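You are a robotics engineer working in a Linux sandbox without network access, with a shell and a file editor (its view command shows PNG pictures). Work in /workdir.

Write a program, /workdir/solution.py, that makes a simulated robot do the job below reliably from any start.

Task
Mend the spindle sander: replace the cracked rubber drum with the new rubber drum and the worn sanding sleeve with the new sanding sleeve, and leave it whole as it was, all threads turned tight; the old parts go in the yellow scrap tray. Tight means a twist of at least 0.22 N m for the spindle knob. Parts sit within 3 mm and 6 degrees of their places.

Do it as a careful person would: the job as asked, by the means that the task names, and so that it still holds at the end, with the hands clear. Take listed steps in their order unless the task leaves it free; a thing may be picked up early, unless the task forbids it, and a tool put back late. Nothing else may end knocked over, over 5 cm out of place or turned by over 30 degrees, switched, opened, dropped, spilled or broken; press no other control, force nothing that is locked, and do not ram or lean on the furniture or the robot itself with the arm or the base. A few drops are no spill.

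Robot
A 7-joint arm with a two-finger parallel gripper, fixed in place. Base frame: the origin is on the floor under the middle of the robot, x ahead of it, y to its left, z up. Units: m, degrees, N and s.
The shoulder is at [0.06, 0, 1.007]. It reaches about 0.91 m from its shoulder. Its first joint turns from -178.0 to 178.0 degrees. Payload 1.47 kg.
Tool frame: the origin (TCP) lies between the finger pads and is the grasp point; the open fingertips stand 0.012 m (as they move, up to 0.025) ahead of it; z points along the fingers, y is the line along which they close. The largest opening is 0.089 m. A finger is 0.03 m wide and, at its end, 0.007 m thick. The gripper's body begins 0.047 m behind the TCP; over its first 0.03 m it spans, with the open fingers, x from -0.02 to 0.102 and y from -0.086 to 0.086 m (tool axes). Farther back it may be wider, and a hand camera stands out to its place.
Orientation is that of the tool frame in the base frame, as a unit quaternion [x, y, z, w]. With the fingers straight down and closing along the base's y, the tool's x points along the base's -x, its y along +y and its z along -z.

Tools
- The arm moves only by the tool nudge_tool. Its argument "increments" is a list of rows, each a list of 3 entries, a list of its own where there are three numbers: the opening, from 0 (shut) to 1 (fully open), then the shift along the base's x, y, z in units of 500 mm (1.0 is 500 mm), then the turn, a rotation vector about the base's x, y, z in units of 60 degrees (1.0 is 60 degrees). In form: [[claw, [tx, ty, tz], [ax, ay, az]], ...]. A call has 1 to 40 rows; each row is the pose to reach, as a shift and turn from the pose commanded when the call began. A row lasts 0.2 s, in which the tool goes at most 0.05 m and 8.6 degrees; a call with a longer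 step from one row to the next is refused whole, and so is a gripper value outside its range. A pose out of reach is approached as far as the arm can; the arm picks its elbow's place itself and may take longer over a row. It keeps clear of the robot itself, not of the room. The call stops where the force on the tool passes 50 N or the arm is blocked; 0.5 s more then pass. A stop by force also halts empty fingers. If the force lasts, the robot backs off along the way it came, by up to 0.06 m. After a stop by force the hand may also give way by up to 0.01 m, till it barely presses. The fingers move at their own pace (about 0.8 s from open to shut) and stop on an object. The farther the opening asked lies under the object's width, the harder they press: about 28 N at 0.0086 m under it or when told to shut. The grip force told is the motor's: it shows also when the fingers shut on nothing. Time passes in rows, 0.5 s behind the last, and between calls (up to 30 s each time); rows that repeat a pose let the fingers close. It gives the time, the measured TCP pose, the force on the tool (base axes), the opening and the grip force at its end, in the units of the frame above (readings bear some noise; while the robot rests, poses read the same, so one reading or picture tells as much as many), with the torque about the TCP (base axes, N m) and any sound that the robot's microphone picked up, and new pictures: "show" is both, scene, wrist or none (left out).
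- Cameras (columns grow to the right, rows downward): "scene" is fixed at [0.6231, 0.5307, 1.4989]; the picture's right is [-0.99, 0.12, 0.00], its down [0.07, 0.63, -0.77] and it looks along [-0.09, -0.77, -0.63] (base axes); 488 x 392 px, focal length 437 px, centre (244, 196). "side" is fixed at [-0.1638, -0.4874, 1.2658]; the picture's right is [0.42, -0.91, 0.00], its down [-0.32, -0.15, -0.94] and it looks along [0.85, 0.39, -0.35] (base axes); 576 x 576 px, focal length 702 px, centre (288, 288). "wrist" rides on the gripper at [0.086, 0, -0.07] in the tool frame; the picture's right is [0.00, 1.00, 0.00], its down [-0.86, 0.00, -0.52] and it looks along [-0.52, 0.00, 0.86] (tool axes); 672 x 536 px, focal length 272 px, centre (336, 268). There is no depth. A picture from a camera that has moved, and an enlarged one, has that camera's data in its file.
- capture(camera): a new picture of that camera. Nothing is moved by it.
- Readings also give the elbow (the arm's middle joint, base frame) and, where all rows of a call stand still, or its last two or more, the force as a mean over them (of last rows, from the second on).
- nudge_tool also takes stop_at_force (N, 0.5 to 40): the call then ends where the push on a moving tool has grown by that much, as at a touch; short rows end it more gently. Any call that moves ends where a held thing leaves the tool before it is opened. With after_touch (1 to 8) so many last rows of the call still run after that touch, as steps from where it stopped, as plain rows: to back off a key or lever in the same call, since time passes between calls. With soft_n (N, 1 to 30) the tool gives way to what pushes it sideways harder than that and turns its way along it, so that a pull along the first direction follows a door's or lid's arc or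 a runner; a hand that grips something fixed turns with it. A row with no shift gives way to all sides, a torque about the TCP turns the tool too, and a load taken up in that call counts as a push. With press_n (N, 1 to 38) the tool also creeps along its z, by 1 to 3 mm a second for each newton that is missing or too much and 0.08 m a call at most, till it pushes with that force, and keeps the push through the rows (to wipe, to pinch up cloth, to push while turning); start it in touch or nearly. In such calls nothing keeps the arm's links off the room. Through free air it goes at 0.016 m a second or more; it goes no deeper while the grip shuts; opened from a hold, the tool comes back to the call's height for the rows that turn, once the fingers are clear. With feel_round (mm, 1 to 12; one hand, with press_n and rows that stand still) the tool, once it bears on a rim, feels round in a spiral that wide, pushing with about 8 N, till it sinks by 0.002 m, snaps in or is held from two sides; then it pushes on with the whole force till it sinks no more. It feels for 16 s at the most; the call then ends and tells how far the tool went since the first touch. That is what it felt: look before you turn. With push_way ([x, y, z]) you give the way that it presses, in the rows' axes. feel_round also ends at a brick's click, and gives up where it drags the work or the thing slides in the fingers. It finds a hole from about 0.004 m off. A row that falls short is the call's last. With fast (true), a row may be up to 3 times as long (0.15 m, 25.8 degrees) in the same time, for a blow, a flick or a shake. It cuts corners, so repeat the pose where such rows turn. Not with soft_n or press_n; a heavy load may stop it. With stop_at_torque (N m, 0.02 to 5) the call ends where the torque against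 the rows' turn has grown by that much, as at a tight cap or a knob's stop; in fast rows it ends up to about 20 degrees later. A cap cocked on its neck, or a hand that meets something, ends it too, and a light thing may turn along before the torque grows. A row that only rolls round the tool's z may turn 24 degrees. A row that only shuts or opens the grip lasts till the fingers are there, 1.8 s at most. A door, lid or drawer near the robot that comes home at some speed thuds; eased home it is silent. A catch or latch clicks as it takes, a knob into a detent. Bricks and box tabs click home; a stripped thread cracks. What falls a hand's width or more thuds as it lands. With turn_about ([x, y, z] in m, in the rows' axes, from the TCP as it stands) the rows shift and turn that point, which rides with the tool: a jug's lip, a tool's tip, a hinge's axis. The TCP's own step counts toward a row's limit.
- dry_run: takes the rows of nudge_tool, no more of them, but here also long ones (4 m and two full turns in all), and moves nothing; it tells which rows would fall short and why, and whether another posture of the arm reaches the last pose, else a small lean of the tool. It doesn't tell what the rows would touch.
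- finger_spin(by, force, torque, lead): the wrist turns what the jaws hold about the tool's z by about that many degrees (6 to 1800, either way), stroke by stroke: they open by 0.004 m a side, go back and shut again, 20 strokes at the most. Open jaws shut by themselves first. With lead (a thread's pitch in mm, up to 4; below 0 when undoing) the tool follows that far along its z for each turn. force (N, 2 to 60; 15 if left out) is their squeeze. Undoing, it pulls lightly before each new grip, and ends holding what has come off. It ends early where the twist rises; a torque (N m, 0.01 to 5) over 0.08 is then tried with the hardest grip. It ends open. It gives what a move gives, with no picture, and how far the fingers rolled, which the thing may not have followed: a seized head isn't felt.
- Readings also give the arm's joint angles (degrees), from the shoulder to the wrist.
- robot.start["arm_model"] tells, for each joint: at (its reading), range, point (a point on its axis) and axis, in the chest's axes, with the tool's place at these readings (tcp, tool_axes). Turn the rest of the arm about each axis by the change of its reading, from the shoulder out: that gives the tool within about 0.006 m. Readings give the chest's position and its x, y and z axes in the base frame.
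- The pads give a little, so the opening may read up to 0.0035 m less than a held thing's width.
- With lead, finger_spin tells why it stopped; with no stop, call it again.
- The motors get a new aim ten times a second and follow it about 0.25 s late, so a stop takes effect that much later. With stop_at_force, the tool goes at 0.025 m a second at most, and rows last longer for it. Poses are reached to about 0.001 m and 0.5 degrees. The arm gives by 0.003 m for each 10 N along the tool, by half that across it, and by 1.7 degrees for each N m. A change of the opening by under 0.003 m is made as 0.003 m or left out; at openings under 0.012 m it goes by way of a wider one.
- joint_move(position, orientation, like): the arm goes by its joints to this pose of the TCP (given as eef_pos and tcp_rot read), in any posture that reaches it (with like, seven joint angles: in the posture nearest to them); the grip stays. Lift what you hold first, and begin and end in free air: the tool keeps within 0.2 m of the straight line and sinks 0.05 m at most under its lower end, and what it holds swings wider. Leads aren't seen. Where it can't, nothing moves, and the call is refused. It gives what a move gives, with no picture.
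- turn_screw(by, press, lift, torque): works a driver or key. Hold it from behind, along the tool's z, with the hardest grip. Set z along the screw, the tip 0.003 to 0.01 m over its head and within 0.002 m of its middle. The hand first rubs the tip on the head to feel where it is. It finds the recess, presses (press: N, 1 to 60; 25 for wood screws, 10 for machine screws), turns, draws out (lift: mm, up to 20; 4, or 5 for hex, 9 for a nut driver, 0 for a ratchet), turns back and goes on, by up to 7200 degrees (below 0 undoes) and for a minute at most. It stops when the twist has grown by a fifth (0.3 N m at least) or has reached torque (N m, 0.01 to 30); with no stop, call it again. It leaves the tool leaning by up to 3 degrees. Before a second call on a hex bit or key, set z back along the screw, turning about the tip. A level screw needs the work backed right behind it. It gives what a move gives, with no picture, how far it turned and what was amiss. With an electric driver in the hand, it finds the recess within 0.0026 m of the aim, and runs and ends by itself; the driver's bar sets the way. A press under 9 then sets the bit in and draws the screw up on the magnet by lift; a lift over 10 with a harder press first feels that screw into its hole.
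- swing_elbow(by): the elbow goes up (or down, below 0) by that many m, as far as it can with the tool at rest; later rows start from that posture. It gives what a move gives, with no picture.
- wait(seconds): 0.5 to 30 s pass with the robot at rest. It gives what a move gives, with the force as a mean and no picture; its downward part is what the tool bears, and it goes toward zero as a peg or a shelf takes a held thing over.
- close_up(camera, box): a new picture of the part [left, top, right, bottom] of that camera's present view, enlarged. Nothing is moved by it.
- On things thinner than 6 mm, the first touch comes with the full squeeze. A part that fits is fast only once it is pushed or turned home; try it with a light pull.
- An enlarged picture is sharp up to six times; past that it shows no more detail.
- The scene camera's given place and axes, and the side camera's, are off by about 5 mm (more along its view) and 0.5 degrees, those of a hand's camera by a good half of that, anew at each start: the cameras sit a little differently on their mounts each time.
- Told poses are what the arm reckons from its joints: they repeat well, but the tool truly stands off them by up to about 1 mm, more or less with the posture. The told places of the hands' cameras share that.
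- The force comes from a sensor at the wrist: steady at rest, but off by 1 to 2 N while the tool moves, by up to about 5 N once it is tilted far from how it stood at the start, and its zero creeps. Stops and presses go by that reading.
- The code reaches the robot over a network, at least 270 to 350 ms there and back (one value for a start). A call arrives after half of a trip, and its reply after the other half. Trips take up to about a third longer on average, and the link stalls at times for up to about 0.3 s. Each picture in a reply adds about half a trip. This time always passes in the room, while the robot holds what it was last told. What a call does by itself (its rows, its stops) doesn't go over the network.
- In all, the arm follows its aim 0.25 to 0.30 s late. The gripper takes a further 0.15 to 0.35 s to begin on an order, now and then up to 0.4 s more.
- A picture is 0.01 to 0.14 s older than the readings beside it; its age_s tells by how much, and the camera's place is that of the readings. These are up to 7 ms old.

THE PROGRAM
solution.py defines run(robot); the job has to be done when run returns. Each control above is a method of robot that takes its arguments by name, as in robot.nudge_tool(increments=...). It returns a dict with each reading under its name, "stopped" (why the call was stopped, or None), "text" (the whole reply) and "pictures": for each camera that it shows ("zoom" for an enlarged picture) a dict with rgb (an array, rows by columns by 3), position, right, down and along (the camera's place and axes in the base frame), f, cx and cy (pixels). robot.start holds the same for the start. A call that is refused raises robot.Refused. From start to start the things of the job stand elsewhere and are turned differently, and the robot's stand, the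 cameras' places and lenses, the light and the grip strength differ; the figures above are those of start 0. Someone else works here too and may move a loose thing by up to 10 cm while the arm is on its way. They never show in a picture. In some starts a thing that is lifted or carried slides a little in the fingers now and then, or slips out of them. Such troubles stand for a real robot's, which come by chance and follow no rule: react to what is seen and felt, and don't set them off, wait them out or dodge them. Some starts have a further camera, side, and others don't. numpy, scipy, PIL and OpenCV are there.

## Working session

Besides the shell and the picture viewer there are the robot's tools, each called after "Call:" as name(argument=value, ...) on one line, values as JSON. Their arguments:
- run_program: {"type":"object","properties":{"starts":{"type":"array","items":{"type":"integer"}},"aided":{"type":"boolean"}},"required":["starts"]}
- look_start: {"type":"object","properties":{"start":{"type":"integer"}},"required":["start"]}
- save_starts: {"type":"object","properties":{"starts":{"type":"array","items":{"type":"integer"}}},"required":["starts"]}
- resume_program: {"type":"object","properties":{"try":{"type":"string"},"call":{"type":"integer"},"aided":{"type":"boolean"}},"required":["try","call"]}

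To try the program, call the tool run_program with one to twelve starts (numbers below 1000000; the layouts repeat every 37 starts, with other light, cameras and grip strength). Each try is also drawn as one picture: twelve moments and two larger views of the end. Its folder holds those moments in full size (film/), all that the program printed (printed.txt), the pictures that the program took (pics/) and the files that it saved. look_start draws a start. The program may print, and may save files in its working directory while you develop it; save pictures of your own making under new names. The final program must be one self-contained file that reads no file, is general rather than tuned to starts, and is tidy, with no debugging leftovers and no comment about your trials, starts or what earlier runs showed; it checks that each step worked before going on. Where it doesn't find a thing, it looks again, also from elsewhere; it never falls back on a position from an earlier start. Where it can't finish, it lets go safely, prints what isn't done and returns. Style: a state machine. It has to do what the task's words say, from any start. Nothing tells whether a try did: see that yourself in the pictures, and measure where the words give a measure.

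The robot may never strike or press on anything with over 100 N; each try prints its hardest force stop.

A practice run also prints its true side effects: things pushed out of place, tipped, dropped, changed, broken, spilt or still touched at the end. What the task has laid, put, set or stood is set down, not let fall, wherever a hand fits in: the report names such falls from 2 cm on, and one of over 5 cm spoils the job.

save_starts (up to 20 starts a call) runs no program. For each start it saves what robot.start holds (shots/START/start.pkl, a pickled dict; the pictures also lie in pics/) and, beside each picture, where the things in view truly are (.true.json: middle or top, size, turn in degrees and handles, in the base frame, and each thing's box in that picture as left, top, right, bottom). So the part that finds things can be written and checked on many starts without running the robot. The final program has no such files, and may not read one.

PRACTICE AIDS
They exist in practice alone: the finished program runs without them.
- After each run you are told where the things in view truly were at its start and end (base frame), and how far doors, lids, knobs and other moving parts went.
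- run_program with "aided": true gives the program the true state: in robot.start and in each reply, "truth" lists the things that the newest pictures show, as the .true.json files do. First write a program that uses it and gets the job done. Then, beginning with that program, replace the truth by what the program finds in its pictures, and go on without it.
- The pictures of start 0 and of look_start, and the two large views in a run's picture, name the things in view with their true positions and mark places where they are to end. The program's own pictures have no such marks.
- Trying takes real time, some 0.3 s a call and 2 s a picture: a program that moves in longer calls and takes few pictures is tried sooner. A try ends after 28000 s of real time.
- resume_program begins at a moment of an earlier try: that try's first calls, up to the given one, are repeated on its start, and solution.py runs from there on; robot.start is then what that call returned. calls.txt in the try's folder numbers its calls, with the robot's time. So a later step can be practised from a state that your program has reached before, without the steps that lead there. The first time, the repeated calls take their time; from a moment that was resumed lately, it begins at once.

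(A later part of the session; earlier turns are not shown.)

```bash
cd /workdir && cat src/40_bench.py src/45_find.py
```

```text
# ---------------------------------------------------------------------------
# The bench: where things are, and where the hand has room
# ---------------------------------------------------------------------------

@dataclass
class Block:
    """A box, widened by `radius` round its third axis. The hand likes to keep `room` from it."""
    centre: np.ndarray
    axes: np.ndarray
    half: tuple
    radius: float = 0.0
    room: float = 0.012

    @classmethod
    def upright(cls, pose, along, across, heights, **more):
        """The box with these ranges along, across and above a pose."""
        ranges = np.array([along, across, heights])
        axes = np.array([level(pose.spin), level(pose.spin + 90.0), UP])
        return cls(pose.offset(*ranges.mean(axis=1)), axes, np.ptp(ranges, axis=1) / 2, **more)

    @property
    def corners(self):
        return self.centre + grid(*[(-half, half) for half in self.half]) @ self.axes

    def distance(self, points):
        beyond = np.maximum(abs((points - self.centre) @ self.axes.T) - self.half, 0.0)
        return np.hypot(np.maximum(np.hypot(beyond[..., 0], beyond[..., 1]) - self.radius, 0.0), beyond[..., 2])


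def clearance(blocks, points):
    return np.min([block.distance(points) for block in blocks], axis=0)


def crowding(blocks, points):
    """0 where the points have all the room they like, infinite where they touch a block."""
    shares = np.array([block.distance(points).min() / block.room for block in blocks])
    return np.inf if shares.min() < 0.1 else float(np.sum(np.maximum(1.0 - shares, 0.0) ** 2))


class Bench:
    """What is known of the things on the bench. The sander's pose is that of its plate: it runs along
    the bench, and across it leads away from the robot."""

    def __init__(self, sander):
        self.sander = sander
        self.leaflet = None
        self.tray = None
        self.parts = {name: self.seat(name) for name in (OLD_DRUM, OLD_SLEEVE, FLANGE, SPACER, KNOB)}

    @property
    def top(self):
        return self.sander.centre[2] - SANDER_HEIGHT

    @property
    def stud_top(self):
        return self.sander.centre[2] + STUD_TOP

    def seat(self, name):
        shape = SHAPES[name]
        return Pose(self.sander.offset(0.0, 0.0, shape.seat + shape.height / 2))

    def on_spindle(self, pose):
        return level_gap(pose.centre, self.sander.centre) < 0.016 and pose.centre[2] > self.sander.centre[2]

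    @staticmethod
    def over(pose, panel, points, margin=0.0):
        """Which points lie over a level panel, at least the margin inside its edge."""
        away = points - pose.centre
        return ((abs(away @ level(pose.spin)) < panel.length / 2 - margin)
                & (abs(away @ level(pose.spin + 90.0)) < panel.width / 2 - margin))

    def in_tray(self, pose):
        return bool(self.tray and self.over(self.tray, TRAY, pose.centre, 0.008))

    def floor(self, points):
        """The height of what a thing would rest on at these points."""
        plate = self.sander.centre[2]
        on_plate = self.over(self.sander, PLATE, points, -0.005) & (points[..., 2] > plate - 0.005)
        on_tray = self.over(self.tray, TRAY, points) if self.tray else False
        return np.where(on_plate, plate, self.top + TRAY_FLOOR * on_tray)

    def resting(self, name, point, axis=UP):
        return Pose(at_height(point, self.floor(point) + SHAPES[name].underside(axis)), axis)

    def crest(self, pose):
        """The height up to which loose things may stand round this place."""
        if self.on_spindle(pose):
            return self.stud_top
        return self.sander.centre[2] + 0.024 if self.floor(pose.centre) > self.top + 0.01 else self.top + 0.064

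    @property
    def body(self):
        """The sander under its plate."""
        return Block.upright(self.sander, (-0.09, 0.09), (-0.08, 0.08), (-SANDER_HEIGHT, 0.0), room=0.002)

    def fixtures(self):
        sander, down = self.sander, -SANDER_HEIGHT
        blocks = [Block.upright(sander, (-2.0, 2.0), (-2.0, 2.0), (-1.0, down), room=0.002),
                  self.body,
                  Block.upright(sander, (-0.102, 0.112), (-0.086, 0.082), (down, -0.014)),
                  Block.upright(sander, (-2.0, 2.0), (0.32, 1.0), (down, 1.0), room=0.02)]
        leaflet, half = self.leaflet, LEAFLET.length / 2
        if not leaflet:
            leaflet, half = Pose(sander.offset(0.0, 0.15, down + 0.132), spin=sander.spin), 1.0
        along = level(leaflet.spin)
        rising = Rot.from_rotvec(LEAFLET.slope * along, degrees=True).apply(level(leaflet.spin + 90.0))
        face = np.cross(along, rising)
        return blocks + [Block(leaflet.centre - 0.1 * face, np.array([along, rising, face]),
                               (half, LEAFLET.width / 2, 0.1), room=0.025)]

    def blocks(self, without=()):
        """Everything that the hand must keep clear of."""
        blocks = self.fixtures()
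        blocks.append(Block.upright(self.sander, (0.0, 0.0), (0.0, 0.0), (0.0, STUD_TOP),
                                    radius=SHAFT_RADIUS, room=0.005))
        if self.tray:
            x, y, down = TRAY.length / 2, TRAY.width / 2, (-TRAY_RIM, 0.0)
            for s in (-1, 1):
                blocks.append(Block.upright(self.tray, (s * x, s * x), (-y, y), down, radius=0.002, room=0.006))
                blocks.append(Block.upright(self.tray, (-x, x), (s * y, s * y), down, radius=0.002, room=0.006))
        for name, pose in self.parts.items():
            if name not in without:
                shape, axes = SHAPES[name], turn_between(UP, pose.axis).as_matrix().T
                blocks.append(Block(pose.centre, axes, (0.0, 0.0, shape.height / 2), shape.radius + shape.lobe,
                                    room=0.002 if self.on_spindle(pose) else 0.012))
        return blocks

    def in_sight(self, eye, points, blocks=None):
        """Which points the blocks, or else the sander and the leaflet, leave free for this eye."""
        rays = points[:, None] + np.linspace(0.0, 1.0, 30)[:, None] * (eye - points)[:, None]
        return clearance(blocks or self.fixtures(), rays).min(axis=1) > 0.0

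    def spare_places(self, name):
        """Points on the plate and beside the sander where a part can wait, well away from the others."""
        corners = grid([-0.064, 0.064], [-0.052, 0.052])
        beside = grid([-0.18, 0.18], [-0.13, -0.065, 0.0, 0.065])
        points = [self.sander.offset(*point) for point in np.vstack([corners, beside, [0.0, -0.15]])]
        others = [pose.centre for other, pose in self.parts.items() if other != name and not self.on_spindle(pose)]
        return [at_height(point, self.floor(point)) for point in points
                if all(level_gap(point, other) >= 0.08 for other in others)
                and not (self.tray and self.floor(point) < self.top + 0.01 and self.over(self.tray, TRAY, point, -0.04))]

    def tray_places(self):
        return [self.tray.offset(*point, TRAY_FLOOR - TRAY_RIM)
                for point in grid([0.0, -0.02, 0.02], [-0.034, 0.0, 0.034])]


class Goal(Enum):
    ASIDE = "set aside"
    TRAY = "put in the scrap tray"
    SPINDLE = "fitted on the spindle"


@dataclass
class Choice:
    """A pose of the tool at a part that rests, and how unwelcome it is. It is false if it is impossible."""
    cost: float = np.inf
    pose: Pose = None
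    tool: Tool = None

    def __lt__(self, other):
        return self.cost < other.cost

    def __bool__(self):
        return bool(self.cost < np.inf)


class Planner:
    """Chooses grips, set-downs and ways that the arm reaches and that keep clear of the bench's things.

    A part that lies is gripped with the hand leaning one way and stood up with it leaning the other."""

    HEADINGS = np.arange(-135.0, 136.0, 15.0)   # from straight away from the robot
    LEANS = (0.0, 12.0, 20.0, 28.0, 36.0, 44.0, 55.0, 62.0, -12.0, -24.0, -35.0)
    TRAVEL_ROOM = 0.012
    DETOUR_COST, FAILURE_COST, LYING_COST, UPSIDE_DOWN_COST = 2.0, 2.5, 4.0, 8.0

    def __init__(self, arm, bench):
        self.arm, self.bench = arm, bench
        self.failed = []    # poses of the tool that have not worked

    @staticmethod
    def grip_on(name, pose, heading, lean):
        """The tool's pose with its pads on a part, at the end that faces the hand."""
        shape, tool = SHAPES[name], Tool.facing(pose.centre, heading, lean)
        near_end = -np.sign(np.round(pose.axis @ tool.axes[2], 1)) * pose.axis
        tool = tool.moved((shape.grip_height + FINGERTIP - PAD - shape.height / 2) * near_end - PAD * tool.axes[2])
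        return tool.kept_over(pose.centre[2] - shape.underside(pose.axis) + 0.003)

    @staticmethod
    def holding(name, choice):
        """The part's pose in the tool frame once the fingers have centred it. A tube's axis points back."""
        held, flat = choice.tool.relate(choice.pose), np.array([1.0, 0.0, 1.0])
        axis = NORTH if by_ends(held) else unit(held.axis * flat)
        return Pose(held.centre * flat, axis if SHAPES[name].lobe or axis[2] <= 0.0 else -axis, held.spin)

    def hover(self, name, choice, held=None):
        """The pose straight above, with the fingertips clear of the part, or the held part clear of all."""
        shape, crest = SHAPES[name], self.bench.crest(choice.pose)
        if held:
            carried = choice.tool.carry(held)
            crest += max(choice.tool.lowest - carried.centre[2] + shape.underside(carried.axis), 0.0)
        else:
            crest = max(crest, choice.pose.centre[2] + shape.underside(-choice.pose.axis))
        return choice.tool.kept_over(crest + 0.013)

    def _cost(self, name, choice, held, blocks):
        """How unwelcome it is to come down from above as chosen, with the part held or with the hand empty."""
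        arm, shape, pose, tool = self.arm, SHAPES[name], choice.pose, choice.tool
        above = self.hover(name, choice, held)
        if not (arm.reaches(tool) and arm.reaches(above)) or clearance(blocks, arm.wrist(tool)) < WRIST_RADIUS:
            return np.inf
        hand = tool.to_base(hand_points(shape.span(tool.relate(pose)) + SPARE_OPENING))
        points = [hand + share * (above.position - tool.position) for share in (0.0, 0.5, 1.0)]
        if held and not self.bench.on_spindle(pose):
            points.append(shape.surface(pose) + 0.003 * UP)
        hidden = not self.bench.in_sight(above.to_base(CAMERA), pose.centre[None])[0]
        return (crowding(blocks, np.vstack(points)) + 0.3 * hidden
                + 0.0004 * abs(arm.roll(tool) - arm.roll(arm.pose))
                + self.FAILURE_COST * sum(tool.is_near(failed, 0.015, 10.0) for failed in self.failed))

    def _best(self, name, options, held=None, onward=lambda choice: 0.0):
        """The cheapest of the options, counting in the room that they have and what has to follow them."""
        blocks, best = self.bench.blocks(without=[name]), Choice()
        for option in sorted(options):
            if not option < best:
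                break
            cost = option.cost + self._cost(name, option, held, blocks)
            if cost < best.cost:
                cost += onward(option)
            if cost < best.cost and (angle_between(option.tool.axes[2], -UP) < 30.0
                                     or self.arm.confirms(self.hover(name, option, held), option.tool)):
                best = replace(option, cost=cost)
        return best

    def _headings(self, name, pose, lean):
        """Lying tubes are taken by their sides or their ends, and the knob across two of its flats."""
        shape, azimuth = SHAPES[name], self.arm.azimuth(pose.centre)
        if self.bench.on_spindle(pose):
            return azimuth + (self.HEADINGS if lean else np.array([-90.0, 90.0]))
        if not pose.stands:
            ends_too = shape.height > shape.width and abs(pose.tilt - 90.0) < 15.0 and abs(lean) < 30.0
            return heading_of(pose.axis) + np.arange(0.0, 360.0, 90.0 if ends_too else 180.0)
        return pose.spin + np.arange(0.0, 360.0, 60.0) if shape.lobe else azimuth + self.HEADINGS

    def _grips(self, name, pose, leans):
        return [Choice(0.3 * bool(lean) + 0.005 * abs(lean), pose, self.grip_on(name, pose, heading, lean))
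                for lean in leans for heading in self._headings(name, pose, lean)]

    def grip(self, name, pose, goal):
        """The grip on a part that brings it best towards its goal."""
        known = {}

        def onward(choice):
            held = self.holding(name, choice)
            key = tuple(np.round(np.r_[held.axis, 50.0 * held.centre], 1))
            if key not in known:
                known[key] = self.set_down(name, held, goal).cost
            return known[key]

        return self._best(name, self._grips(name, pose, self.LEANS), onward=onward)

    def _set_downs(self, name, held, point, cost, lying_cost):
        """The ways to set the held part down on a point: upright, or at more cost lying or upside down."""
        angle = 90.0 if by_ends(held) else np.degrees(np.arctan2(held.axis[0], -held.axis[2]))
        stances = {0.0: 0.0, 90.0: lying_cost, -90.0: lying_cost, 180.0: self.UPSIDE_DOWN_COST}
        for tilt in [90.0] if by_ends(held) else stances:
            lean = np.clip(wrap(angle - tilt), min(self.LEANS), max(self.LEANS))
            if abs(wrap(angle - tilt) - lean) > 8.0:
                continue
            centre = point + SHAPES[name].underside(tilted(tilt)) * UP
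            square = self.bench.on_spindle(Pose(centre))
            for heading in self.arm.azimuth(point) + (np.array([-90.0, 90.0]) if square else self.HEADINGS):
                tool = Tool.facing(centre, heading, lean)
                axis = tool.axes[1] if by_ends(held) else tilted(tilt, heading)
                yield Choice(cost + stances[tilt], Pose(centre, axis, held.spin + heading),
                             tool.moved(-held.centre @ tool.axes).kept_over(point[2] + 0.002))

    def set_down(self, name, held, goal):
        """The best way on for a held part: to its goal, or to a spare place where it can be gripped anew."""
        bench, options = self.bench, []
        if goal is Goal.SPINDLE and angle_between(held.axis, -UP) < 8.0:
            options += self._set_downs(name, held, bench.sander.offset(0.0, 0.0, SHAPES[name].seat), 0.0, np.inf)
        if goal is Goal.TRAY:
            for point in bench.tray_places():
                options += self._set_downs(name, held, point, 4.0 * abs(level_gap(point, bench.tray.centre) - 0.034), 0.3)
        points = bench.spare_places(name)
        far = [3.0 * level_gap(point, self.arm.pose.position) + level_gap(point, self.arm.shoulder) for point in points]
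        for point, distance in zip(points, far):
            may_roll_off = point[2] > bench.top + 0.01
            options += self._set_downs(name, held, point, distance - min(far) + self.DETOUR_COST * (goal is not Goal.ASIDE),
                                       self.LYING_COST + may_roll_off)

        def onward(choice):
            pose = choice.pose
            if bench.on_spindle(pose) or bench.in_tray(pose):
                return 0.0
            return 0.5 * self._best(name, self._grips(name, pose, [0.0] if pose.tilt < 10.0 else [55.0, -35.0])).cost

        return self._best(name, options, held, onward)

    def way(self, goal, load=None):
        """The corners of the lowest way to the goal (up, across, down) that keeps clear of everything."""
        arm, blocks = self.arm, self.bench.blocks()
        points = hand_points(arm.opening) if load is None else np.vstack([hand_points(arm.opening), load])

        def room(tools):
            return clearance(blocks, np.vstack([tool.to_base(points) for tool in tools])).min()

        start = arm.aim
        needed = max(min(self.TRAVEL_ROOM, room([start]), room([goal])) - 0.002, 0.001)
        lowest = max(start.position[2], goal.position[2])
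        for height in lowest + np.r_[np.arange(0.0, 0.1, 0.015), np.arange(0.1, 0.3, 0.03)]:
            corners = [arm.within_reach(tool.raised_to(height)) for tool in (start, goal)] + [goal]
            path = [tool for a, b in zip([start] + corners, corners) for tool in arm.between(a, b, 0.01)]
            if room(path) >= needed and max(map(arm.overreach, path)) < 0.006:
                return [b for a, b in zip([start] + corners, corners)
                        if np.linalg.norm(b.position - a.position) > 0.002 or b is corners[1]]
        raise Setback("there is no clear way for the hand")


# ---------------------------------------------------------------------------
# Finding things
# ---------------------------------------------------------------------------

# The score that a match needs:
CERTAIN = 0.48  # to end a search at once
SURE = 0.40     # to be believed where the thing is not expected
LIKELY = 0.25   # to be believed where it is
FAINT = 0.15    # to be worth a closer look
SLANT_TOLL = 0.03   # odd poses have more freedom, and have to fit that much better


def lobes(shape):
    return spinning(24.0, 12.0) if shape.lobe else []


def find_insert(view, near, reach):
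    return match([view], INSERT, Pose(near), sliding(reach, 0.005))


def find_sander(views, centre, azimuth):
    """The plate's pose round the insert, turned so that across it leads away from the robot."""
    found = match(views, PLATE, Pose(centre, spin=azimuth - 90.0), sliding(0.0, 0.001) + spinning(88.0, 2.0))
    if found.score < LIKELY:
        raise Setback("the sander's plate is not seen clearly")
    return Pose(centre, spin=found.pose.spin)


def find_leaflet(views, bench):
    sander = bench.sander
    guess = Pose(sander.offset(0.0, 0.18, 0.132 - SANDER_HEIGHT), spin=sander.spin)
    found = match(views, LEAFLET, guess, [Freedom(0.3, 0.008, shift=level(sander.spin)), Freedom(
        0.08, 0.008, shift=level(sander.spin + 90.0))] + spinning(14.0, 2.0), keep=6)
    return found.pose if found.score > LIKELY else None


def find_tray(view, bench, near, reach):
    return match([view], TRAY, Pose(at_height(near, bench.top + TRAY_RIM)), sliding(reach, 0.006) + spinning(87.0, 6.0))


def slants(tilt):
    """Whether a part with this tilt neither stands nor lies flat."""
    return 0.5 < tilt % 90.0 < 89.5


def turning(shape, pose, step):
    """The freedoms of a resting part to turn: its lobes if it stands, its axis if it lies or leans."""
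    if pose.stands:
        return lobes(shape)
    return [Freedom(90.0 if not (slants(pose.tilt) or shape.lobe) else 180.0, step, veer=1.0)]


def sightings(view, bench, name, near, reach, tilts):
    """The places on the bench and the plate where a wide view may show a part, the likeliest first."""
    shape, found = SHAPES[name], []
    others = [pose.centre for other, pose in bench.parts.items() if other != name]
    for floor, middle, extent in ((bench.top, near, reach), (bench.sander.centre[2], bench.sander.centre, 0.12)):
        def allowed(poses):
            places = poses.centre
            return np.all([abs(bench.floor(places) - floor) < 0.01, bench.in_sight(view.eye, places),
                           level_gap(places, near) < 1.2 * reach,
                           *[level_gap(places, other) > 0.02 for other in others]], axis=0)

        for tilt in tilts:
            guess = Pose(at_height(middle, floor + shape.underside(tilted(tilt))), tilted(tilt))
            freedoms = sliding(extent, 0.25 * shape.radius) + turning(shape, guess, 15.0)
            found += matches([view], shape, guess, freedoms, allowed, keep=5)
    found.sort(reverse=True)
    return [each for i, each in enumerate(found) if each.score > FAINT
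            and all(np.linalg.norm(each.pose.centre - better.pose.centre) > 0.012 for better in found[:i])]


def measure_resting(view, name, guess):
    """A close measure of a part that rests near the guess, and about as steeply."""
    shape = SHAPES[name]
    freedoms = sliding(0.012, 0.0012) + turning(shape, guess, 8.0)
    if slants(guess.tilt):
        freedoms += lobes(shape) or [Freedom(0.0, 5.0, tilt=unit(np.cross(UP, guess.axis))),
                                     Freedom(0.0, 0.005, shift=UP, toll=0.01)]
    return match([view], shape, guess, freedoms)


def measure_fallen(view, bench, name, point):
    """A close measure of a part that rests in any way on the line of sight to this point."""
    best = Match()
    for floor, tilt in grid([bench.top, bench.sander.centre[2]], SHAPES[name].tilts):
        place = view.on_plane(view.project(point[None]), floor + SHAPES[name].underside(tilted(tilt)))[0]
        if abs(bench.floor(place) - floor) < 0.01 and bench.in_sight(view.eye, place[None])[0]:
            found = measure_resting(view, name, bench.resting(name, place, tilted(tilt)))
            best = max(best, replace(found, score=found.score - SLANT_TOLL * slants(tilt)))
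    return best


def measure_on_spindle(view, name, seat):
    """A close measure of how high a part sits on the spindle."""
    shape = SHAPES[name]
    play = sliding(0.0005, 0.0005, 0.01)
    return match([view], shape, replace(seat, centre=seat.centre + 0.006 * UP),
                 [Freedom(0.012, 0.001, shift=UP)] + play + lobes(shape))


def measure_caught(view, bench, name):
    """A close measure of a part that hangs loosely anywhere on the spindle."""
    shape, seat = SHAPES[name], bench.seat(name)
    half = (STUD_TOP - shape.seat) / 2
    tipping = [Freedom(0.0, 6.0, tilt=way, toll=0.01) for way in (EAST, NORTH)]
    found = match([view], shape, replace(seat, centre=seat.centre + half * UP), [Freedom(half, 0.002, shift=UP)]
                  + sliding(max(shape.bore - 0.004, 0.0), 0.002, 0.005) + tipping + lobes(shape))
    return Match(found.pose and replace(found.pose, axis=UP), found.score - SLANT_TOLL)


def measure_held(view, shape, guess, tool, share=1.0):
    """A close measure of a part in the fingers, where it can slide and tip between the pads."""
    across, closing, along = tool.axes
    return match([view], shape, guess,
                 [Freedom(0.012 * share, 0.0012, shift=along, toll=0.002),
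                  Freedom(0.006 * share, 0.0012, shift=across, toll=0.004),
                  Freedom(0.0, 0.0008, shift=closing, toll=0.004),
                  Freedom(14.0 * share, 2.0, tilt=closing, toll=0.004)] + lobes(shape))


def unchanged_score(view, shape, pose):
    """How well the picture shows the part within a hair of this pose."""
    return match([view], shape, pose, [Freedom(0.0, 0.0002, shift=way, toll=0.01) for way in np.eye(3)], keep=1).score
```

```bash
cd /workdir && cat src/50_repair.py; cat devwrap.py
```

```text
# ---------------------------------------------------------------------------
# The job, as a state machine
# ---------------------------------------------------------------------------

class State(Enum):
    LOCATE = auto()     # find the sander
    SURVEY = auto()     # measure it, the camera and the things round it
    SEARCH = auto()     # look for the step's part
    PICK = auto()
    UNSCREW = auto()    # turn the knob off its thread
    LIFT = auto()
    PLACE = auto()
    TIGHTEN = auto()
    VERIFY = auto()     # see where the part has come to rest
    INSPECT = auto()    # see that the old parts are still in the tray
    RECOVER = auto()    # get the hand free after a setback
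    GIVE_UP = auto()
    LET_GO = auto()
    RETREAT = auto()
    END = auto()


STEPS = [(KNOB, Goal.ASIDE), (SPACER, Goal.ASIDE), (FLANGE, Goal.ASIDE),
         (OLD_SLEEVE, Goal.TRAY), (OLD_DRUM, Goal.TRAY),
         (NEW_DRUM, Goal.SPINDLE), (NEW_SLEEVE, Goal.SPINDLE),
         (FLANGE, Goal.SPINDLE), (SPACER, Goal.SPINDLE), (KNOB, Goal.SPINDLE)]

WINDING_UP = {State.GIVE_UP: State.LET_GO, State.LET_GO: State.RETREAT, State.RETREAT: State.END}

# Views of the insert: the hand's heading from straight away from the robot, its lean and its distance.
SURVEY_POSES = [(-90.0, 0.0, 0.29), (-90.0, 0.0, 0.165), (-90.0, -20.0, 0.2), (0.0, 20.0, 0.19),
                (90.0, 22.0, 0.19), (90.0, -20.0, 0.2), (90.0, 0.0, 0.165), (90.0, 0.0, 0.29)]

MOST_SETBACKS = 12      # in one step
TIGHT_TORQUE = 0.5      # N m at the wrist; the thread keeps well over the 0.22 that is asked
SEATED = 0.0025         # how far from its seat a fitted part may be found


class Repair:
    def __init__(self, robot):
        self.robot, self.arm = robot, Arm(robot)
        self.insert = self.bench = self.planner = None
        self.steps = list(STEPS)
        self.choice = None          # the grip or set-down that the hand is on its way to
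        self.held = Pose(np.zeros(3), -UP)  # the pose, in the tool frame, of the part in the fingers
        self.seen = None            # and how the camera last made it out there
        self.last_seen = None       # where the step's part was last known to be
        self.false_leads = []       # and where it only seemed to be
        self.setbacks = 0
        self.inspected = False

    def run(self, state=State.LOCATE):
        while state is not State.END:
            try:
                state = getattr(self, state.name.lower())()
            except (Setback, self.robot.Refused) as setback:
                print(f"{state.name}, {self.name}: {setback}")
                state = self.after_setback(state)

    def after_setback(self, state):
        self.setbacks += 1
        if state in WINDING_UP:
            return WINDING_UP[state]
        if self.setbacks > MOST_SETBACKS:
            return State.GIVE_UP
        return State.LOCATE if state in (State.LOCATE, State.SURVEY) else State.RECOVER

    def next_step(self):
        print(f"The {self.name} is {self.goal.value}.")
        self.steps.pop(0)
        self.setbacks, self.last_seen, self.false_leads = 0, None, []
        return State.PICK if self.steps else State.INSPECT

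    @property
    def name(self):
        return self.steps[0][0] if self.steps else KNOB

    @property
    def goal(self):
        return self.steps[0][1] if self.steps else Goal.SPINDLE

    @property
    def shape(self):
        return SHAPES[self.name]

    @property
    def carried(self):
        return self.arm.pose.carry(self.held)

    # -- getting about and looking --

    def travel(self, goal):
        load = self.shape.surface(self.held) if self.arm.holding else None
        for corner in self.planner.way(goal, load):
            self.arm.move(corner)

    def look(self):
        view = self.arm.look()
        if self.arm.holding:
            view.hide(self.shape.surface(self.carried))
        return view

    def look_at(self, name, pose, margin=0.012):
        """An enlarged picture of a part, without what the sander hides of it."""
        bench, points = self.bench, SHAPES[name].surface(pose)
        view = self.arm.look_at(np.vstack([points + margin * way for way in np.vstack([np.eye(3), -np.eye(3)])]))
        if pose.centre[2] < bench.sander.centre[2] and not bench.in_sight(view.eye, points + 0.002 * UP).all():
            view.hide(bench.body.corners)
        return view

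    def look_down_on(self, point, side, ahead=-0.04):
        """A wide view from above a point, with the camera to one side of the hand."""
        heading = self.arm.azimuth(point) + side
        above = at_height(point, self.bench.sander.centre[2] + 0.2) + ahead * level(heading)
        self.travel(self.arm.within_reach(Tool.facing(above, heading)))
        return self.look()

    @property
    def near_side(self):
        """The side of the hand to which the camera has the shorter way."""
        return np.copysign(90.0, -self.arm.roll(self.arm.pose))

    def viewpoints(self, first):
        """Where to look from, and with the camera on which side, beginning over the given point."""
        others = [self.bench.sander.offset(*point) for point in grid([-0.22, 0.0, 0.2], [-0.12, 0.08])]
        points = [first] + sorted(others, key=lambda point: level_gap(point, first))
        return [(point, side) for point in points for side in (self.near_side, -self.near_side)]

    def spot(self, view, name, near, reach):
        """The best that enlarged pictures make of the places where a wide view may show a part."""
        best, tilts = Match(), [0.0] if SHAPES[name].lobe else [0.0, 90.0]
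        places = [each.pose for each in sightings(view, self.bench, name, near, reach, tilts)
                  if all(level_gap(each.pose.centre, lead) > 0.015 for lead in self.false_leads)]
        for pose in places[:4]:
            best = max(best, measure_fallen(self.look_at(name, pose, 0.018), self.bench, name, pose.centre))
            if best.score > CERTAIN:
                break
        return best

    def note_tray(self, view):
        """Notes where the tray now is; true if the view shows it."""
        bench = self.bench
        if not bench.tray or level_gap(bench.tray.centre, self.arm.pose.position) > 0.25:
            return False
        found = find_tray(view, bench, bench.tray.centre, 0.12)
        if found.score > SURE:
            bench.tray = found.pose
        return found.score > SURE

    def note_parts(self, view):
        """Looks for those other loose parts near the hand that the view misses at their places."""
        bench, hand = self.bench, self.arm.pose.position
        for name, shape in SHAPES.items():
            pose = bench.parts.get(name)
            if name == self.name or pose and not (
                    level_gap(pose.centre, hand) < 0.25 and not bench.on_spindle(pose) and view.misses(shape, pose)
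                    and bench.in_sight(view.eye, pose.centre[None], bench.blocks(without=[name]))[0]):
                continue
            found = self.spot(view, name, pose.centre if pose else hand, 0.14)
            if found.score > SURE:
                bench.parts[name] = found.pose

    def look_round(self, view=None):
        """Notes what has been moved; true if the tray is seen."""
        view = view or self.look()
        tray_seen = self.note_tray(view)
        self.note_parts(view)
        return tray_seen

    def seek_tray(self):
        bench = self.bench
        for point, side in self.viewpoints(bench.tray.centre if bench.tray else bench.sander.offset(-0.2, -0.05)):
            view = self.look_down_on(point, side)
            found = find_tray(view, bench, point, 0.2)
            if found.score > SURE:
                bench.tray = found.pose
                return self.note_parts(view)
        raise Setback("the scrap tray is not to be seen")

    # -- gripping --

    def choose(self, choice, purpose):
        if not choice:
            raise Setback(f"there is no room to {purpose}")
        self.choice = choice
        return choice

    def open_fingers(self):
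        self.arm.set_opening(self.shape.span(self.held) + SPARE_OPENING)

    def shape_in_grip(self):
        share = 1.0 - self.arm.reply["opening"] / self.shape.span(self.held)
        return Squeezed(self.shape, self.arm.pose.axes[1], share) if self.shape.soft else self.shape

    def close_fingers(self):
        """Grips the part, and sees how it sits between the pads."""
        arm, width = self.arm, self.shape.span(self.held)
        arm.set_opening(width - self.shape.squeeze)
        if not arm.grips() or abs(arm.reply["opening"] - width) > 0.005:
            self.false_leads += [self.choice.pose.centre] * (arm.reply["opening"] < 0.5 * width)
            raise Setback("it is not between the fingers")
        rested = self.bench.parts.pop(self.name)
        arm.holding, self.seen, self.choice = True, self.held, None
        self.planner.failed.clear()
        found = measure_held(self.look_at(self.name, self.carried), self.shape_in_grip(), self.carried, arm.pose,
                             share=0.4 if rested.stands else 1.0)
        if found.score > LIKELY:
            self.seen = arm.pose.relate(found.pose)
            self.held = replace(self.held, centre=self.held.centre + self.seen.centre * NORTH) if rested.stands else self.seen

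    def check_grip(self):
        """Sees whether the part has slid in the fingers since the last look, and by how much."""
        tool, shape = self.arm.pose, self.shape_in_grip()
        before = tool.carry(self.seen)
        view = self.look_at(self.name, before)
        found = measure_held(view, shape, before, tool)
        if found.score < max(LIKELY, 1.4 * unchanged_score(view, shape, before)):
            return
        seen = tool.relate(found.pose)
        if np.linalg.norm(seen.centre - self.seen.centre) > 0.0015 or angle_between(seen.axis, self.seen.axis) > 3.0:
            print(f"The {self.name} has slid in the fingers.")
            self.held = Pose(self.held.centre + seen.centre - self.seen.centre,
                             turn_between(self.seen.axis, seen.axis).apply(self.held.axis), seen.spin)
            self.seen = seen

    def set_on(self, choice):
        """Lowers the part till it, or a fingertip beside it, touches down."""
        arm = self.arm
        touched = arm.probe(choice.tool.moved(-0.01 * UP), force=3.0, step=0.002)
        if not touched or arm.pose.position[2] - choice.tool.position[2] > 0.012:
            raise Setback("it does not come to rest where it should")

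    def slide_on(self, choice):
        """Lowers the part over the spindle, and feels for the way in where it catches."""
        arm = self.arm
        bottom = choice.tool.position[2] + (THREAD_RUN if self.name == KNOB else 0.0)
        for radius_mm in (3, 3, 5, 0):
            arm.probe(arm.aim.raised_to(bottom - 0.005), force=4.0)
            if arm.pose.position[2] - bottom < SEATED:
                return
            if radius_mm:
                arm.feel_down(radius_mm)
        if arm.pose.position[2] - bottom > 0.007:
            raise Setback("it does not go down on the spindle")

    def rise(self, pose):
        """Takes the open hand up from a part."""
        self.arm.move(self.arm.within_reach(self.planner.hover(self.name, Choice(0.0, pose, self.arm.aim))), step=0.015)

    # -- states --

    def locate(self):
        arm = self.arm
        everywhere = at_height(arm.shoulder, USUAL_PLATE_HEIGHT)
        pictures = self.robot.start["pictures"]
        if self.setbacks:
            pictures = {name: self.robot.capture(camera=name)["pictures"][name] for name in pictures}
        found = max(find_insert(View(picture), everywhere, 0.85) for picture in pictures.values())
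        for turn in (0.0, 50.0, -50.0, 100.0, -100.0):
            if found.score > SURE:
                break
            arm.unfold(turn)
            found = find_insert(arm.look(), everywhere, 0.85)
        if found.score <= SURE:
            raise Setback("the sander is not to be seen")
        self.insert = found.pose.centre
        return State.SURVEY

    def survey(self):
        arm, azimuth = self.arm, self.arm.azimuth(self.insert)
        arm.unfold(azimuth)
        views = [arm.look()]
        found = find_insert(views[0], self.insert, 0.08)
        if found.score < LIKELY:
            raise Setback("the sander is not where it seemed to be")
        centre = found.pose.centre
        self.bench = bench = Bench(find_sander(views, centre, azimuth))
        self.planner = Planner(arm, bench)
        surroundings = centre + 0.044 * INSERT.CIRCLE
        close_views = [arm.look_at(surroundings)]
        for side, lean, distance in SURVEY_POSES:
            tool = Tool.facing(centre, azimuth + side, lean)
            self.travel(arm.within_reach(tool.moved(-distance * tool.axes[2])))
            close_views.append(arm.look_at(surroundings))
            if distance > 0.25:
                views.append(arm.look())
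        arm.mount, centre = calibrate(close_views, centre)
        for view in views:
            view.remount(arm.mount)

        self.bench = bench = Bench(find_sander(views, centre, azimuth))
        self.planner = Planner(arm, bench)
        bench.leaflet = find_leaflet(views, bench)
        found = max(find_tray(view, bench, centre, 0.4) for view in views)
        bench.tray = found.pose if found.score > SURE else None
        for name in (NEW_DRUM, NEW_SLEEVE):
            found = max([each for view in views for each in sightings(view, bench, name, centre, 0.35, [0.0])],
                        default=Match())
            if found.score > LIKELY:
                bench.parts[name] = found.pose
        self.setbacks = 0
        return State.PICK

    def search(self):
        """Looks from place to place, and the longer it has looked the less clear a sighting it takes."""
        bench, name, best = self.bench, self.name, Match()
        bench.parts.pop(name, None)
        first = bench.sander.offset(0.18, 0.0) if self.last_seen is None else self.last_seen
        if level_gap(first, bench.sander.centre) < 0.06:
            self.look_round(self.look_down_on(bench.sander.centre, self.near_side, ahead=0.02))
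            view = self.look_at(name, bench.seat(name), 0.04)
            best = max(measure_on_spindle(view, name, bench.seat(name)), measure_caught(view, bench, name))
        viewpoints = self.viewpoints(first)
        for needed in np.maximum(CERTAIN - 0.025 * np.arange(len(viewpoints) + 1), 0.3):
            if best.score > needed:
                bench.parts[name] = best.pose
                settled = self.goal is Goal.TRAY and bench.in_tray(best.pose) and self.setbacks > 3
                return self.next_step() if settled else State.PICK
            if viewpoints:
                point, side = viewpoints.pop(0)
                view = self.look_down_on(point, side)
                self.look_round(view)
                best = max(best, self.spot(view, name, point, 0.2))
< truncated lines 326-329 >
...ench, name = self.arm, self.bench, self.name
        if self.goal is Goal.TRAY and not bench.tray:
            self.seek_tray()
        if name not in bench.parts:
            return State.SEARCH
        for looks in range(6):
            pose = bench.parts[name]
            self.last_seen = pose.centre
            choice = self.choose(self.planner.grip(name, pose, self.goal), "grip it")
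            above, self.held = self.planner.hover(name, choice), self.planner.holding(name, choice)
            if looks and arm.pose.is_near(above, 0.004, 8.0):
                break
            self.travel(above)
            if bench.on_spindle(pose):
                break
            self.look_round()
            found = measure_resting(self.look_at(name, pose), name, pose)
            if found.score < LIKELY:
                self.choice = None
                raise Setback("it is not where it was thought to be")
            bench.parts[name] = found.pose
        self.open_fingers()
        arm.settle(above)
        if arm.probe(choice.tool, force=6.0, step=0.005):
            raise Setback("the fingers met something")
        arm.settle(choice.tool)
        if name == KNOB and bench.on_spindle(pose):
            return State.UNSCREW
        self.close_fingers()
        return State.LIFT

    def unscrew(self):
        arm = self.arm
        for _ in range(6):
            arm.spin(-1080.0, force=30.0, torque=1.0)
            if arm.reply["grip_force"] > 2.0 and abs(arm.reply["opening"] - self.shape.width) < 0.005:
                self.close_fingers()
                return State.LIFT
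        raise Setback("the knob does not come off")

    def lift(self):
        arm = self.arm
        above = self.planner.hover(self.name, Choice(0.0, self.carried, arm.pose), self.held)
        if not arm.pose.is_near(above, 0.002, 1.0) and arm.probe(above, force=30.0, step=0.005):
            raise Setback("it sticks")
        self.check_grip()
        return State.PLACE

    def place(self):
        arm, bench, name = self.arm, self.bench, self.name
        for looks in range(6):
            choice = self.choose(self.planner.set_down(name, self.held, self.goal), "set it down")
            above = self.planner.hover(name, choice, self.held)
            if looks and arm.pose.is_near(above, 0.004, 8.0):
                break
            self.travel(above)
            tray_seen = not bench.on_spindle(choice.pose) and self.look_round()
            if bench.in_tray(choice.pose) and not (tray_seen or looks):
                self.seek_tray()
            self.check_grip()
        self.travel(above)
        arm.settle(above)
        if bench.on_spindle(choice.pose):
            self.slide_on(choice)
        else:
            self.set_on(choice)
        bench.parts[name], self.last_seen, self.choice = choice.pose, choice.pose.centre, None
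        self.planner.failed.clear()
        self.open_fingers()
        return State.TIGHTEN if name == KNOB and bench.on_spindle(choice.pose) else State.VERIFY

    def tighten(self):
        arm = self.arm
        started = Pose(self.bench.seat(KNOB).centre + THREAD_RUN * UP)
        arm.settle(self.planner.grip_on(KNOB, started, arm.pose.heading, 0.0))
        for _ in range(5):
            if "torque" in (arm.spin(900.0, force=20.0, torque=TIGHT_TORQUE) or ""):
                return State.VERIFY
        raise Setback("the knob does not turn tight")

    def verify(self):
        bench, name = self.bench, self.name
        pose = bench.parts[name]
        self.rise(pose)
        if bench.on_spindle(pose):
            found = measure_on_spindle(self.look_at(name, pose), name, bench.seat(name))
        else:
            self.look_round()
            found = measure_resting(self.look_at(name, pose), name, pose)
        if found.score < LIKELY:
            raise Setback("it is not where it was set down")
        bench.parts[name] = pose = found.pose
        reached = {Goal.ASIDE: pose.tilt < 10.0 and not bench.on_spindle(pose), Goal.TRAY: bench.in_tray(pose),
                   Goal.SPINDLE: np.linalg.norm(pose.centre - bench.seat(name).centre) < SEATED}
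        if reached[self.goal]:
            return self.next_step()
        self.setbacks += 1
        return State.PICK if self.setbacks <= MOST_SETBACKS else State.GIVE_UP

    def inspect(self):
        if not self.inspected:
            self.inspected = True
            self.seek_tray()
            self.steps = [(name, Goal.TRAY) for name in (OLD_SLEEVE, OLD_DRUM)
                          if not self.bench.in_tray(self.bench.parts[name])]
        return State.SEARCH if self.steps else State.RETREAT

    def recover(self):
        arm = self.arm
        if self.choice:
            self.planner.failed.append(self.choice.tool)
        self.choice = None
        if arm.holding:
            return State.LIFT
        if self.name not in self.bench.parts:
            self.last_seen = arm.pose.position
        self.open_fingers()
        arm.move(arm.within_reach(arm.pose.kept_over(self.bench.crest(Pose(arm.pose.position)) + 0.02)), step=0.015)
        return State.SEARCH if self.steps else State.RETREAT

    def give_up(self):
        for name, goal in self.steps:
            print(f"Not done: the {name} is not {goal.value}.")
        if self.arm.holding:
            self.lift()
            choice = self.choose(self.planner.set_down(self.name, self.held, Goal.ASIDE), "set it down")
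            self.travel(self.planner.hover(self.name, choice, self.held))
        return State.LET_GO

    def let_go(self):
        arm = self.arm
        if arm.holding:
            arm.probe(arm.aim.raised_to(self.bench.top), force=3.0)
        if self.bench:
            self.open_fingers()
            self.rise(self.carried)
        return State.RETREAT

    def retreat(self):
        arm = self.arm
        if self.bench:
            azimuth = arm.azimuth(self.bench.sander.centre)
            self.travel(Tool.facing(arm.shoulder + 0.4 * level(azimuth) + 0.12 * UP, azimuth + self.near_side))
        return State.END


def run(robot):
    Repair(robot).run()


# ======================= development wrapper =======================
import pickle as _pk, time as _tm, traceback as _tb, builtins as _bi
_LOG = open('log.txt', 'w')
def _log(*a): _bi.print(*a, file=_LOG, flush=True)
def print(*a):
    _log('PRINT', *a); _bi.print(*a)
class _G: off = np.zeros(3); state = ''; n = 0; truth = {}; k = 0; rep = None; t = 0
class _Proxy:
    def __init__(s, r): s._r = r; s.start = r.start; s.Refused = r.Refused; _truth(r.start)
    def __getattr__(s, name):
        f = getattr(s._r, name)
        def call(**kw):
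            _G.n += 1
            if name == 'nudge_tool' and _G.rep: kw = _inject(kw)
            r = f(**kw); _truth(r)
            if 'eef_pos' in r:
                _G.t = r['time_s']
                inc = kw.get('increments'); o = {k: v for k, v in kw.items() if k not in ('increments', 'like', 'orientation', 'position')}
                tl = Tool(np.array(r['eef_pos']), Rot.from_quat(r['tcp_rot']))
                ex = [l for l in r['text'].split('\n') if not l.startswith(('time_s', 'eef_pos', 'tcp_rot', 'contact_force', 'ft_torque', 'opening', 'grip_force', 'joint angles', 'elbow', 'chest', 'mean force', 'stopped', 'truth', 'joints allow')) and l.strip()]
                _log(f"#{_G.n} {r['time_s']:.1f} {name[:6]} {len(inc) if inc else ''} {o or ''} p{r['eef_pos']} h{tl.heading:.0f} l{angle_between(tl.axes[2], -UP):.1f} F{r['contact_force']} Tz{r['ft_torque'][2]} op{r['opening']} g{r['grip_force']} j{[round(j) for j in r['joint angles']]}", ('STOP ' + r['stopped'][:150]) if r['stopped'] else '', ex or '')
            else:
                for p in r['pictures'].values(): p['call'] = _G.n
                _log(f'#{_G.n} {name}', r['text'][:600] if name == 'dry_run' else '')
            return r
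        return call
_DROP = dict(chance=0.0, most=0, left=None, rng=None, done=0, only=None)
def _inject(kw):
    arm, D = _G.rep.arm, _DROP
    if not arm.holding: D['left'] = None; return kw
    if D['rng'] is None: D['rng'] = np.random.default_rng(int(np.asarray(arm.start_view.rgb, np.int64).sum() + abs(arm.pose.position[0]) * 1e4))
    if D['left'] is None:
        tall = _G.rep.shape.height > 0.03
        go = D['rng'].random() < D['chance'] and D['done'] < D['most'] and (not D['only'] or _G.rep.name in D['only'])
        D['left'] = D['rng'].uniform(0.05, 0.33 if tall else 0.17) if go else np.inf
    rows, at = kw['increments'], np.zeros(3)
    for i, row in enumerate(rows):
        p = 0.5 * np.array(row[1]); D['left'] -= np.linalg.norm(p - at); at = p
        if D['left'] < 0:
            D['left'] = np.inf; D['done'] += 1; w = (_G.rep.shape.width + 0.02) / FULL_OPENING
            new = rows[:i] + [[w] + r[1:] for r in rows[i:i + 4]]
            new += [new[-1]] * (i + 4 - len(new))
            _log('   INJECT drop', _G.rep.name, 'row', i); _G.injected = True
            return dict(kw, increments=new)
    return kw
_grips = Arm.grips
Arm.grips = lambda s: _grips(s) and not (s.holding and s.reply['opening'] > _G.rep.shape.width + 0.008)
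def _truth(r):
    for t in r.get('truth') or []:
        o = _G.truth.get(t['name']); _G.truth[t['name']] = t
        if o and (t['name'] in SHAPES or t['name'] in ('scrap tray', 'sander leaflet')) and 'centre' in t and _G.rep and (t['name'] != _G.rep.name or not _G.rep.arm.holding and _G.state in ('pick', 'search')) and (np.linalg.norm(np.subtract(o['centre'], t['centre'])) > 0.0025):
            _log('   MOVED', t['name'], o['centre'], '->', t['centre'], t.get('tilt'))
_vi = View.__init__
def _vinit(s, picture, mount=np.zeros(6)):
    _vi(s, picture, mount); s.call = picture.get('call', 0)
View.__init__ = _vinit
_match = match
def match(views, shape, guess, freedoms, allowed=None, keep=3):
    import sys
    t = _tm.process_time(); m = _match(views, shape, guess, freedoms, allowed, keep); t = _tm.process_time() - t
    who = sys._getframe(1).f_code.co_name
    name = next((n for n in SHAPES if SHAPES[n] is shape), 'scrap tray' if shape is TRAY else 'sander leaflet' if shape is LEAFLET else 'plate' if shape is PLATE else 'insert')
    if m.pose is None: return m
    _G.k += 1
    tr = _G.truth.get(name); o = ''
    if tr and 'centre' in tr: o = f"err{((m.pose.centre - tr['centre']) * 1000).round(1)} truetilt {tr.get('tilt')}"
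    if who == 'measure_held' and tr:
        a = _G.rep.arm.pose; o += f" TRUEHELD{(a.axes @ (np.array(tr['centre']) + _G.off - a.position) * 1000).round(1)} held{(_G.rep.held.centre * 1000).round(1)} meas{(a.relate(m.pose).centre * 1000).round(1)}"
    _log(f"   M{_G.k} v{[v.call for v in views]} {who} {name} s{m.score:.2f} c{views[0].colour_score(shape, m.pose.stacked())[0]:.2f} at{m.pose.centre.round(4)} d{((m.pose.centre - guess.centre) * 1000).round(1)} tilt{m.pose.tilt:.1f} dt{angle_between(m.pose.axis, guess.axis):.1f} spin{m.pose.spin:.0f} {o} {t:.1f}s")
    v = views[0]; im = (255 * (v.rgb / 255.) ** 0.6).astype(np.uint8).copy(); im[v.free == 0] //= 2
    for pts, vis in shape.outline(m.pose.stacked(), v.eye):
        for (x, y), k in zip(v.project(pts)[0], vis[0]):
            if k and abs(x) < 3000 and abs(y) < 3000: cv2.circle(im, (int(x * 16), int(y * 16)), 18, (0, 255, 0), -1, cv2.LINE_AA, 4)
    cv2.putText(im, f'M{_G.k} #{v.call} {who} {m.score:.2f}', (5, 525), 0, 0.7, (255, 255, 0), 2)
    if who not in ('insert_rim', 'unchanged_score') and (m.score > 0.2 or who.startswith('measure')): cv2.imwrite(f'm{_G.k:03d}.jpg', im[..., ::-1], [1, 80])
    _REC.append(dict(k=_G.k, who=who, name=name, calls=[v.call for v in views], guess=vars(guess), pose=vars(m.pose), score=m.score, truth=tr,
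                     mount=_G.rep.arm.mount, tool=(_G.rep.arm.pose.position, _G.rep.arm.pose.turn.as_quat()), opening=_G.rep.arm.reply['opening']))
    return m
_REC = []
_cal = calibrate
def calibrate(views, centre):
    m, c = _cal(views, centre); k = _G.truth.get('spindle knob')
    _log('   CAL', (m[:3] * 1000).round(2), np.degrees(m[3:]).round(2), c.round(5), ((c - at_height(k['centre'], 0.824)) * 1000).round(2) if k else '')
    if k: _G.off = c - at_height(k['centre'], 0.824)
    return m, c
def _trace(name):
    f = getattr(Repair, name)
    def g(self):
        _G.state = name
        _log(f'== {name.upper()} {self.name} t={_G.t} next call {_G.n + 1}')
        _pk.dump(dict(state=name, insert=self.insert, bench=None if self.bench is None else {k: (vars(v) if isinstance(v, Pose) else {a: vars(b) for a, b in v.items()} if isinstance(v, dict) else v) for k, v in vars(self.bench).items()},
                      left=len(self.steps), held=self.held and vars(self.held), seen=self.seen and vars(self.seen), holding=self.arm.holding, opening=self.arm.opening, mount=self.arm.mount, last_seen=self.last_seen, knob_free=self.knob_free, off=_G.off,
                      start_pose=(self.arm.start_pose.position, self.arm.start_pose.turn.as_quat())),
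                 open(f'state_{_G.n:04d}_{name}.pkl', 'wb'))
        return f(self)
    setattr(Repair, name, g)
for _s in State:
    if _s is not State.END: _trace(_s.name.lower())
_RESUME = None
def _restore(robot):
    import base64, zlib
    st = _pk.loads(zlib.decompress(base64.b64decode(_RESUME))); pr = _Proxy(robot)
    w = dict(st['wrist'], rgb=np.zeros((536, 672, 3), np.uint8))
    pr.start = {**robot.start, **st['start'], 'pictures': {'wrist': w}}
    if 'eef_pos' not in pr.start: pr.start.update({k: v for k, v in robot.wait(seconds=0.5).items() if k != 'pictures'})
    rep = Repair(pr); arm = rep.arm
    if 'start_pose' in st: arm.start_pose = Tool(st['start_pose'][0], Rot.from_quat(st['start_pose'][1]))
    else:
        v = arm.start_view; R = v.told_axes @ np.column_stack([[0, 1, 0], [-0.857, 0, -0.515], [-0.515, 0, 0.857]]).T
        arm.start_pose = Tool(v.told_eye - R @ np.array([0.086, 0, -0.07]), Rot.from_matrix(R))
    b = st['bench']; rep.insert = st['insert']; rep.bench = Bench(Pose(**b['sander']))
    rep.bench.leaflet = b['leaflet'] and Pose(**b['leaflet']); rep.bench.tray = b['tray'] and Pose(**b['tray'])
    rep.bench.parts = {k: Pose(**v) for k, v in b['parts'].items()}
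    rep.planner = Planner(arm, rep.bench); rep.steps = rep.steps[len(rep.steps) - st['left']:]
    rep.held = st['held'] and Pose(**st['held']); rep.seen = st.get('seen') and Pose(**st['seen'])
    arm.holding, arm.opening, arm.mount = st['holding'], st['opening'], st['mount']
    rep.last_seen, rep.knob_free = st['last_seen'], st['knob_free']; _G.off = st.get('off', np.zeros(3)); _G.n = st['call']
    return rep, State[st['state'].upper()]
def _main(rep, state):
    rep.run(state)
def run(robot):
    t = _tm.process_time()
    try:
        _G.rep, state = _restore(robot) if _RESUME else (Repair(_Proxy(robot)), State.LOCATE)
        _main(_G.rep, state)
    except Exception:
        print(_tb.format_exc()[-1500:])
    _log('END', _G.t, 'cpu', _tm.process_time() - t); _pk.dump(_REC, open('rec.pkl', 'wb'))
```

```bash
cd /workdir && sed -n 318,335p src/50_repair.py; cat t_plan.py; cat ddata.py; cat mkresume.py lg.sh; ls runs | tail -20; nproc
```

```text
                bench.parts[name] = best.pose
                settled = self.goal is Goal.TRAY and bench.in_tray(best.pose) and self.setbacks > 3
                return self.next_step() if settled else State.PICK
            if viewpoints:
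                point, side = viewpoints.pop(0)
                view = self.look_down_on(point, side)
                self.look_round(view)
                best = max(best, self.spot(view, name, point, 0.2))
        raise Setback("it is not to be seen")

    def pick(self):
        arm, bench, name = self.arm, self.bench, self.name
        if self.goal is Goal.TRAY and not bench.tray:
            self.seek_tray()
        if name not in bench.parts:
            return State.SEARCH
        for looks in range(6):
            pose = bench.parts[name]
# offline check of the planner on all layouts with a kinematic stand-in for the arm
from dev import *
from tab2 import things
import time,sys
class R:
    Refused=KeyError
for s in ([int(a) for a in sys.argv[1:]] or range(37)):
    T=things(s); R.start=pickle.load(open(f'shots/{s}/start.pkl','rb')); rep=Repair(R); arm=rep.arm
    k=T['spindle knob']; b=rep.bench=Bench(Pose(at_height(k['centre'],.824),spin=k['yaw'])); pl=rep.planner=Planner(arm,b)
    b.tray=Pose(at_height(T['yellow scrap tray']['top'],.77),spin=T['yellow scrap tray']['yaw'])
    # leaflet from the start's wrist/side pictures
    best=Match()
    for c in ('side','scene','wrist'):
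        v=View(R.start['pictures'][c]); sd=b.sander
        m=match([v],LEAFLET,Pose(sd.offset(0,.18,.048),spin=sd.spin),[Freedom(.3,.008,shift=level(sd.spin)),Freedom(.08,.008,shift=level(sd.spin+90))]+spinning(14,2),keep=4); best=max(best,m)
    b.leaflet=best.pose; d=best.pose.centre-b.sander.centre
    for n in (NEW_DRUM,NEW_SLEEVE): b.parts[n]=b.standing(n,np.array(T[n]['centre']))
    az=arm.azimuth(b.sander.centre); arm.pose=arm.aim=Tool.facing(b.sander.offset(0,-.05,.25),az+90); arm.reply=dict(arm.reply); arm.reply['joint angles']=[0]*7
    def go(t,load=None):
        w=pl.way(t,load); arm.pose=arm.aim=t; return max(c.position[2] for c in w)
    o=f'{s:2d} leaf {d@level(b.sander.spin):.2f} {d@level(b.sander.spin+90):.2f} s{best.score:.2f}'; t0=time.time()
    try:
      while rep.steps:
        n=rep.name; p=b.parts[n]; tool=rep.choose_grip(p); arm.opening=rep.shape.width+SPARE_OPENING
        c=pl._cost(n,p,tool,b.blocks([n])); go(pl.hover(n,p,tool)); rep.held=tool.relate(p); b.parts.pop(n); arm.opening=rep.shape.width-rep.shape.squeeze
        arm.pose=arm.aim=tool.moved((rep.clear_height(p)-p.centre[2])*UP)
        over=arm.overreach(arm.pose)
        tg,t2=rep.choose_target(); c2=pl._cost(n,tg,t2,b.blocks([n])); go(t2.moved((rep.clear_height(tg)-tg.centre[2])*UP),rep.shape.surface(rep.held)); b.parts[n]=tg; arm.pose=arm.aim=pl.hover(n,tg,t2)
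        d=tg.centre-b.sander.centre; lean=angle_between(tool.axes[2],-UP)
        if lean>1 or c>.15 or c2>.15 or over>0: o+=f' | {n[:8]} r{arm.roll(tool):.0f} l{lean:.0f} c{c:.2f},{c2:.2f} o{over:.3f}'
        if rep.goal is Goal.ASIDE or not(b.on_spindle(tg) or b.in_tray(tg)): o+=f' ({d@level(b.sander.spin):.2f},{d@level(b.sander.spin+90):.2f})'
        if rep.goal is Goal.ASIDE or b.on_spindle(tg) or b.in_tray(tg): rep.steps.pop(0)
    except Setback as e: o+=f' FAIL {n} {e}'
    print(o,f'{time.time()-t0:.1f}s',flush=True)
from dev import *
def drops(pattern='runs/019_*'):
    for d in sorted(glob.glob(pattern)):
        pm=picmap(d)
        for r in pickle.load(open(d+'/data.pkl','rb')):
            r['dir']=d; r['wf']=pm[r['wide']]; r['zf']=pm[r['zoom']]; r['c']=np.array(r['truth']['centre'])+r['off']
            yield r
def benchof(r):
    b=Bench(Pose(**r['sander'])); b.tray=r['tray'] and Pose(**r['tray']); b.leaflet=r['leaflet'] and Pose(**r['leaflet'])
    b.parts={n:Pose(**p) for n,p in r['parts'].items()}; return b
def wide(r):
    v=View(loadpng(r['wf']),r['mount']); tool=toolof(r)
    for box in finger_boxes(r['opening'])+[PALM_BOX]: v.hide(tool.to_base(grid(*box)))
    return v
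def zoom(r): return View(loadpng(r['zf']),r['mount'])
# mkresume.py RUN_DIR CALL [extra.py] : dev build that continues from a state snapshot
import sys,glob,pickle,base64,subprocess,re,zlib,numpy as np
d,call=sys.argv[1],int(sys.argv[2])
subprocess.run(['./build.sh','dev'])
fs=sorted((int(re.search(r'state_(\d+)',f).group(1)),__import__('os').path.getmtime(f),f) for f in glob.glob(d+'/state_*.pkl'))
f=[x for x in fs if x[0]<=call][-1][2]; print(f)
st=pickle.load(open(f,'rb'))
import json
sp=pickle.load(open(f"shots/{int(d.split('start')[-1])%37}/start.pkl",'rb'))
w=json.load(open(d+'/pics/000_wrist.json')); 
st['wrist']={k:w[k] for k in ('position','right','down','along','f','cx','cy')}
st['start']={k:sp[k] for k in ('arm_model','chest position')}
st['call']=call
blob=base64.b64encode(zlib.compress(pickle.dumps(st))).decode()
open('solution.py','a').write(f'\n_RESUME = {blob!r}\n'+(open(sys.argv[3]).read() if len(sys.argv)>3 else ''))
#!/bin/bash
# lg.sh dir from to : compact log between two patterns
grep -v "find_part\|insert_rim\|find_tray" $1/log.txt | awk "/$2/,/$3/" | sed 's/ j\[[^]]*\]//; s/truetilt/tt/; s/stopped in row/row/; s/the force on the tool changed by as much as was asked.*/touch/; s/ [0-9.]*s$//' | cut -c1-${4:-210}
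016_start4
016_start5
016_start6
016_start7
016_start8
016_start9
017_start2
018_start2
019_start13
019_start14
019_start15
019_start16
019_start17
019_start18
019_start19
019_start21
019_start22
019_start24
019_start25
019_start26
2
```

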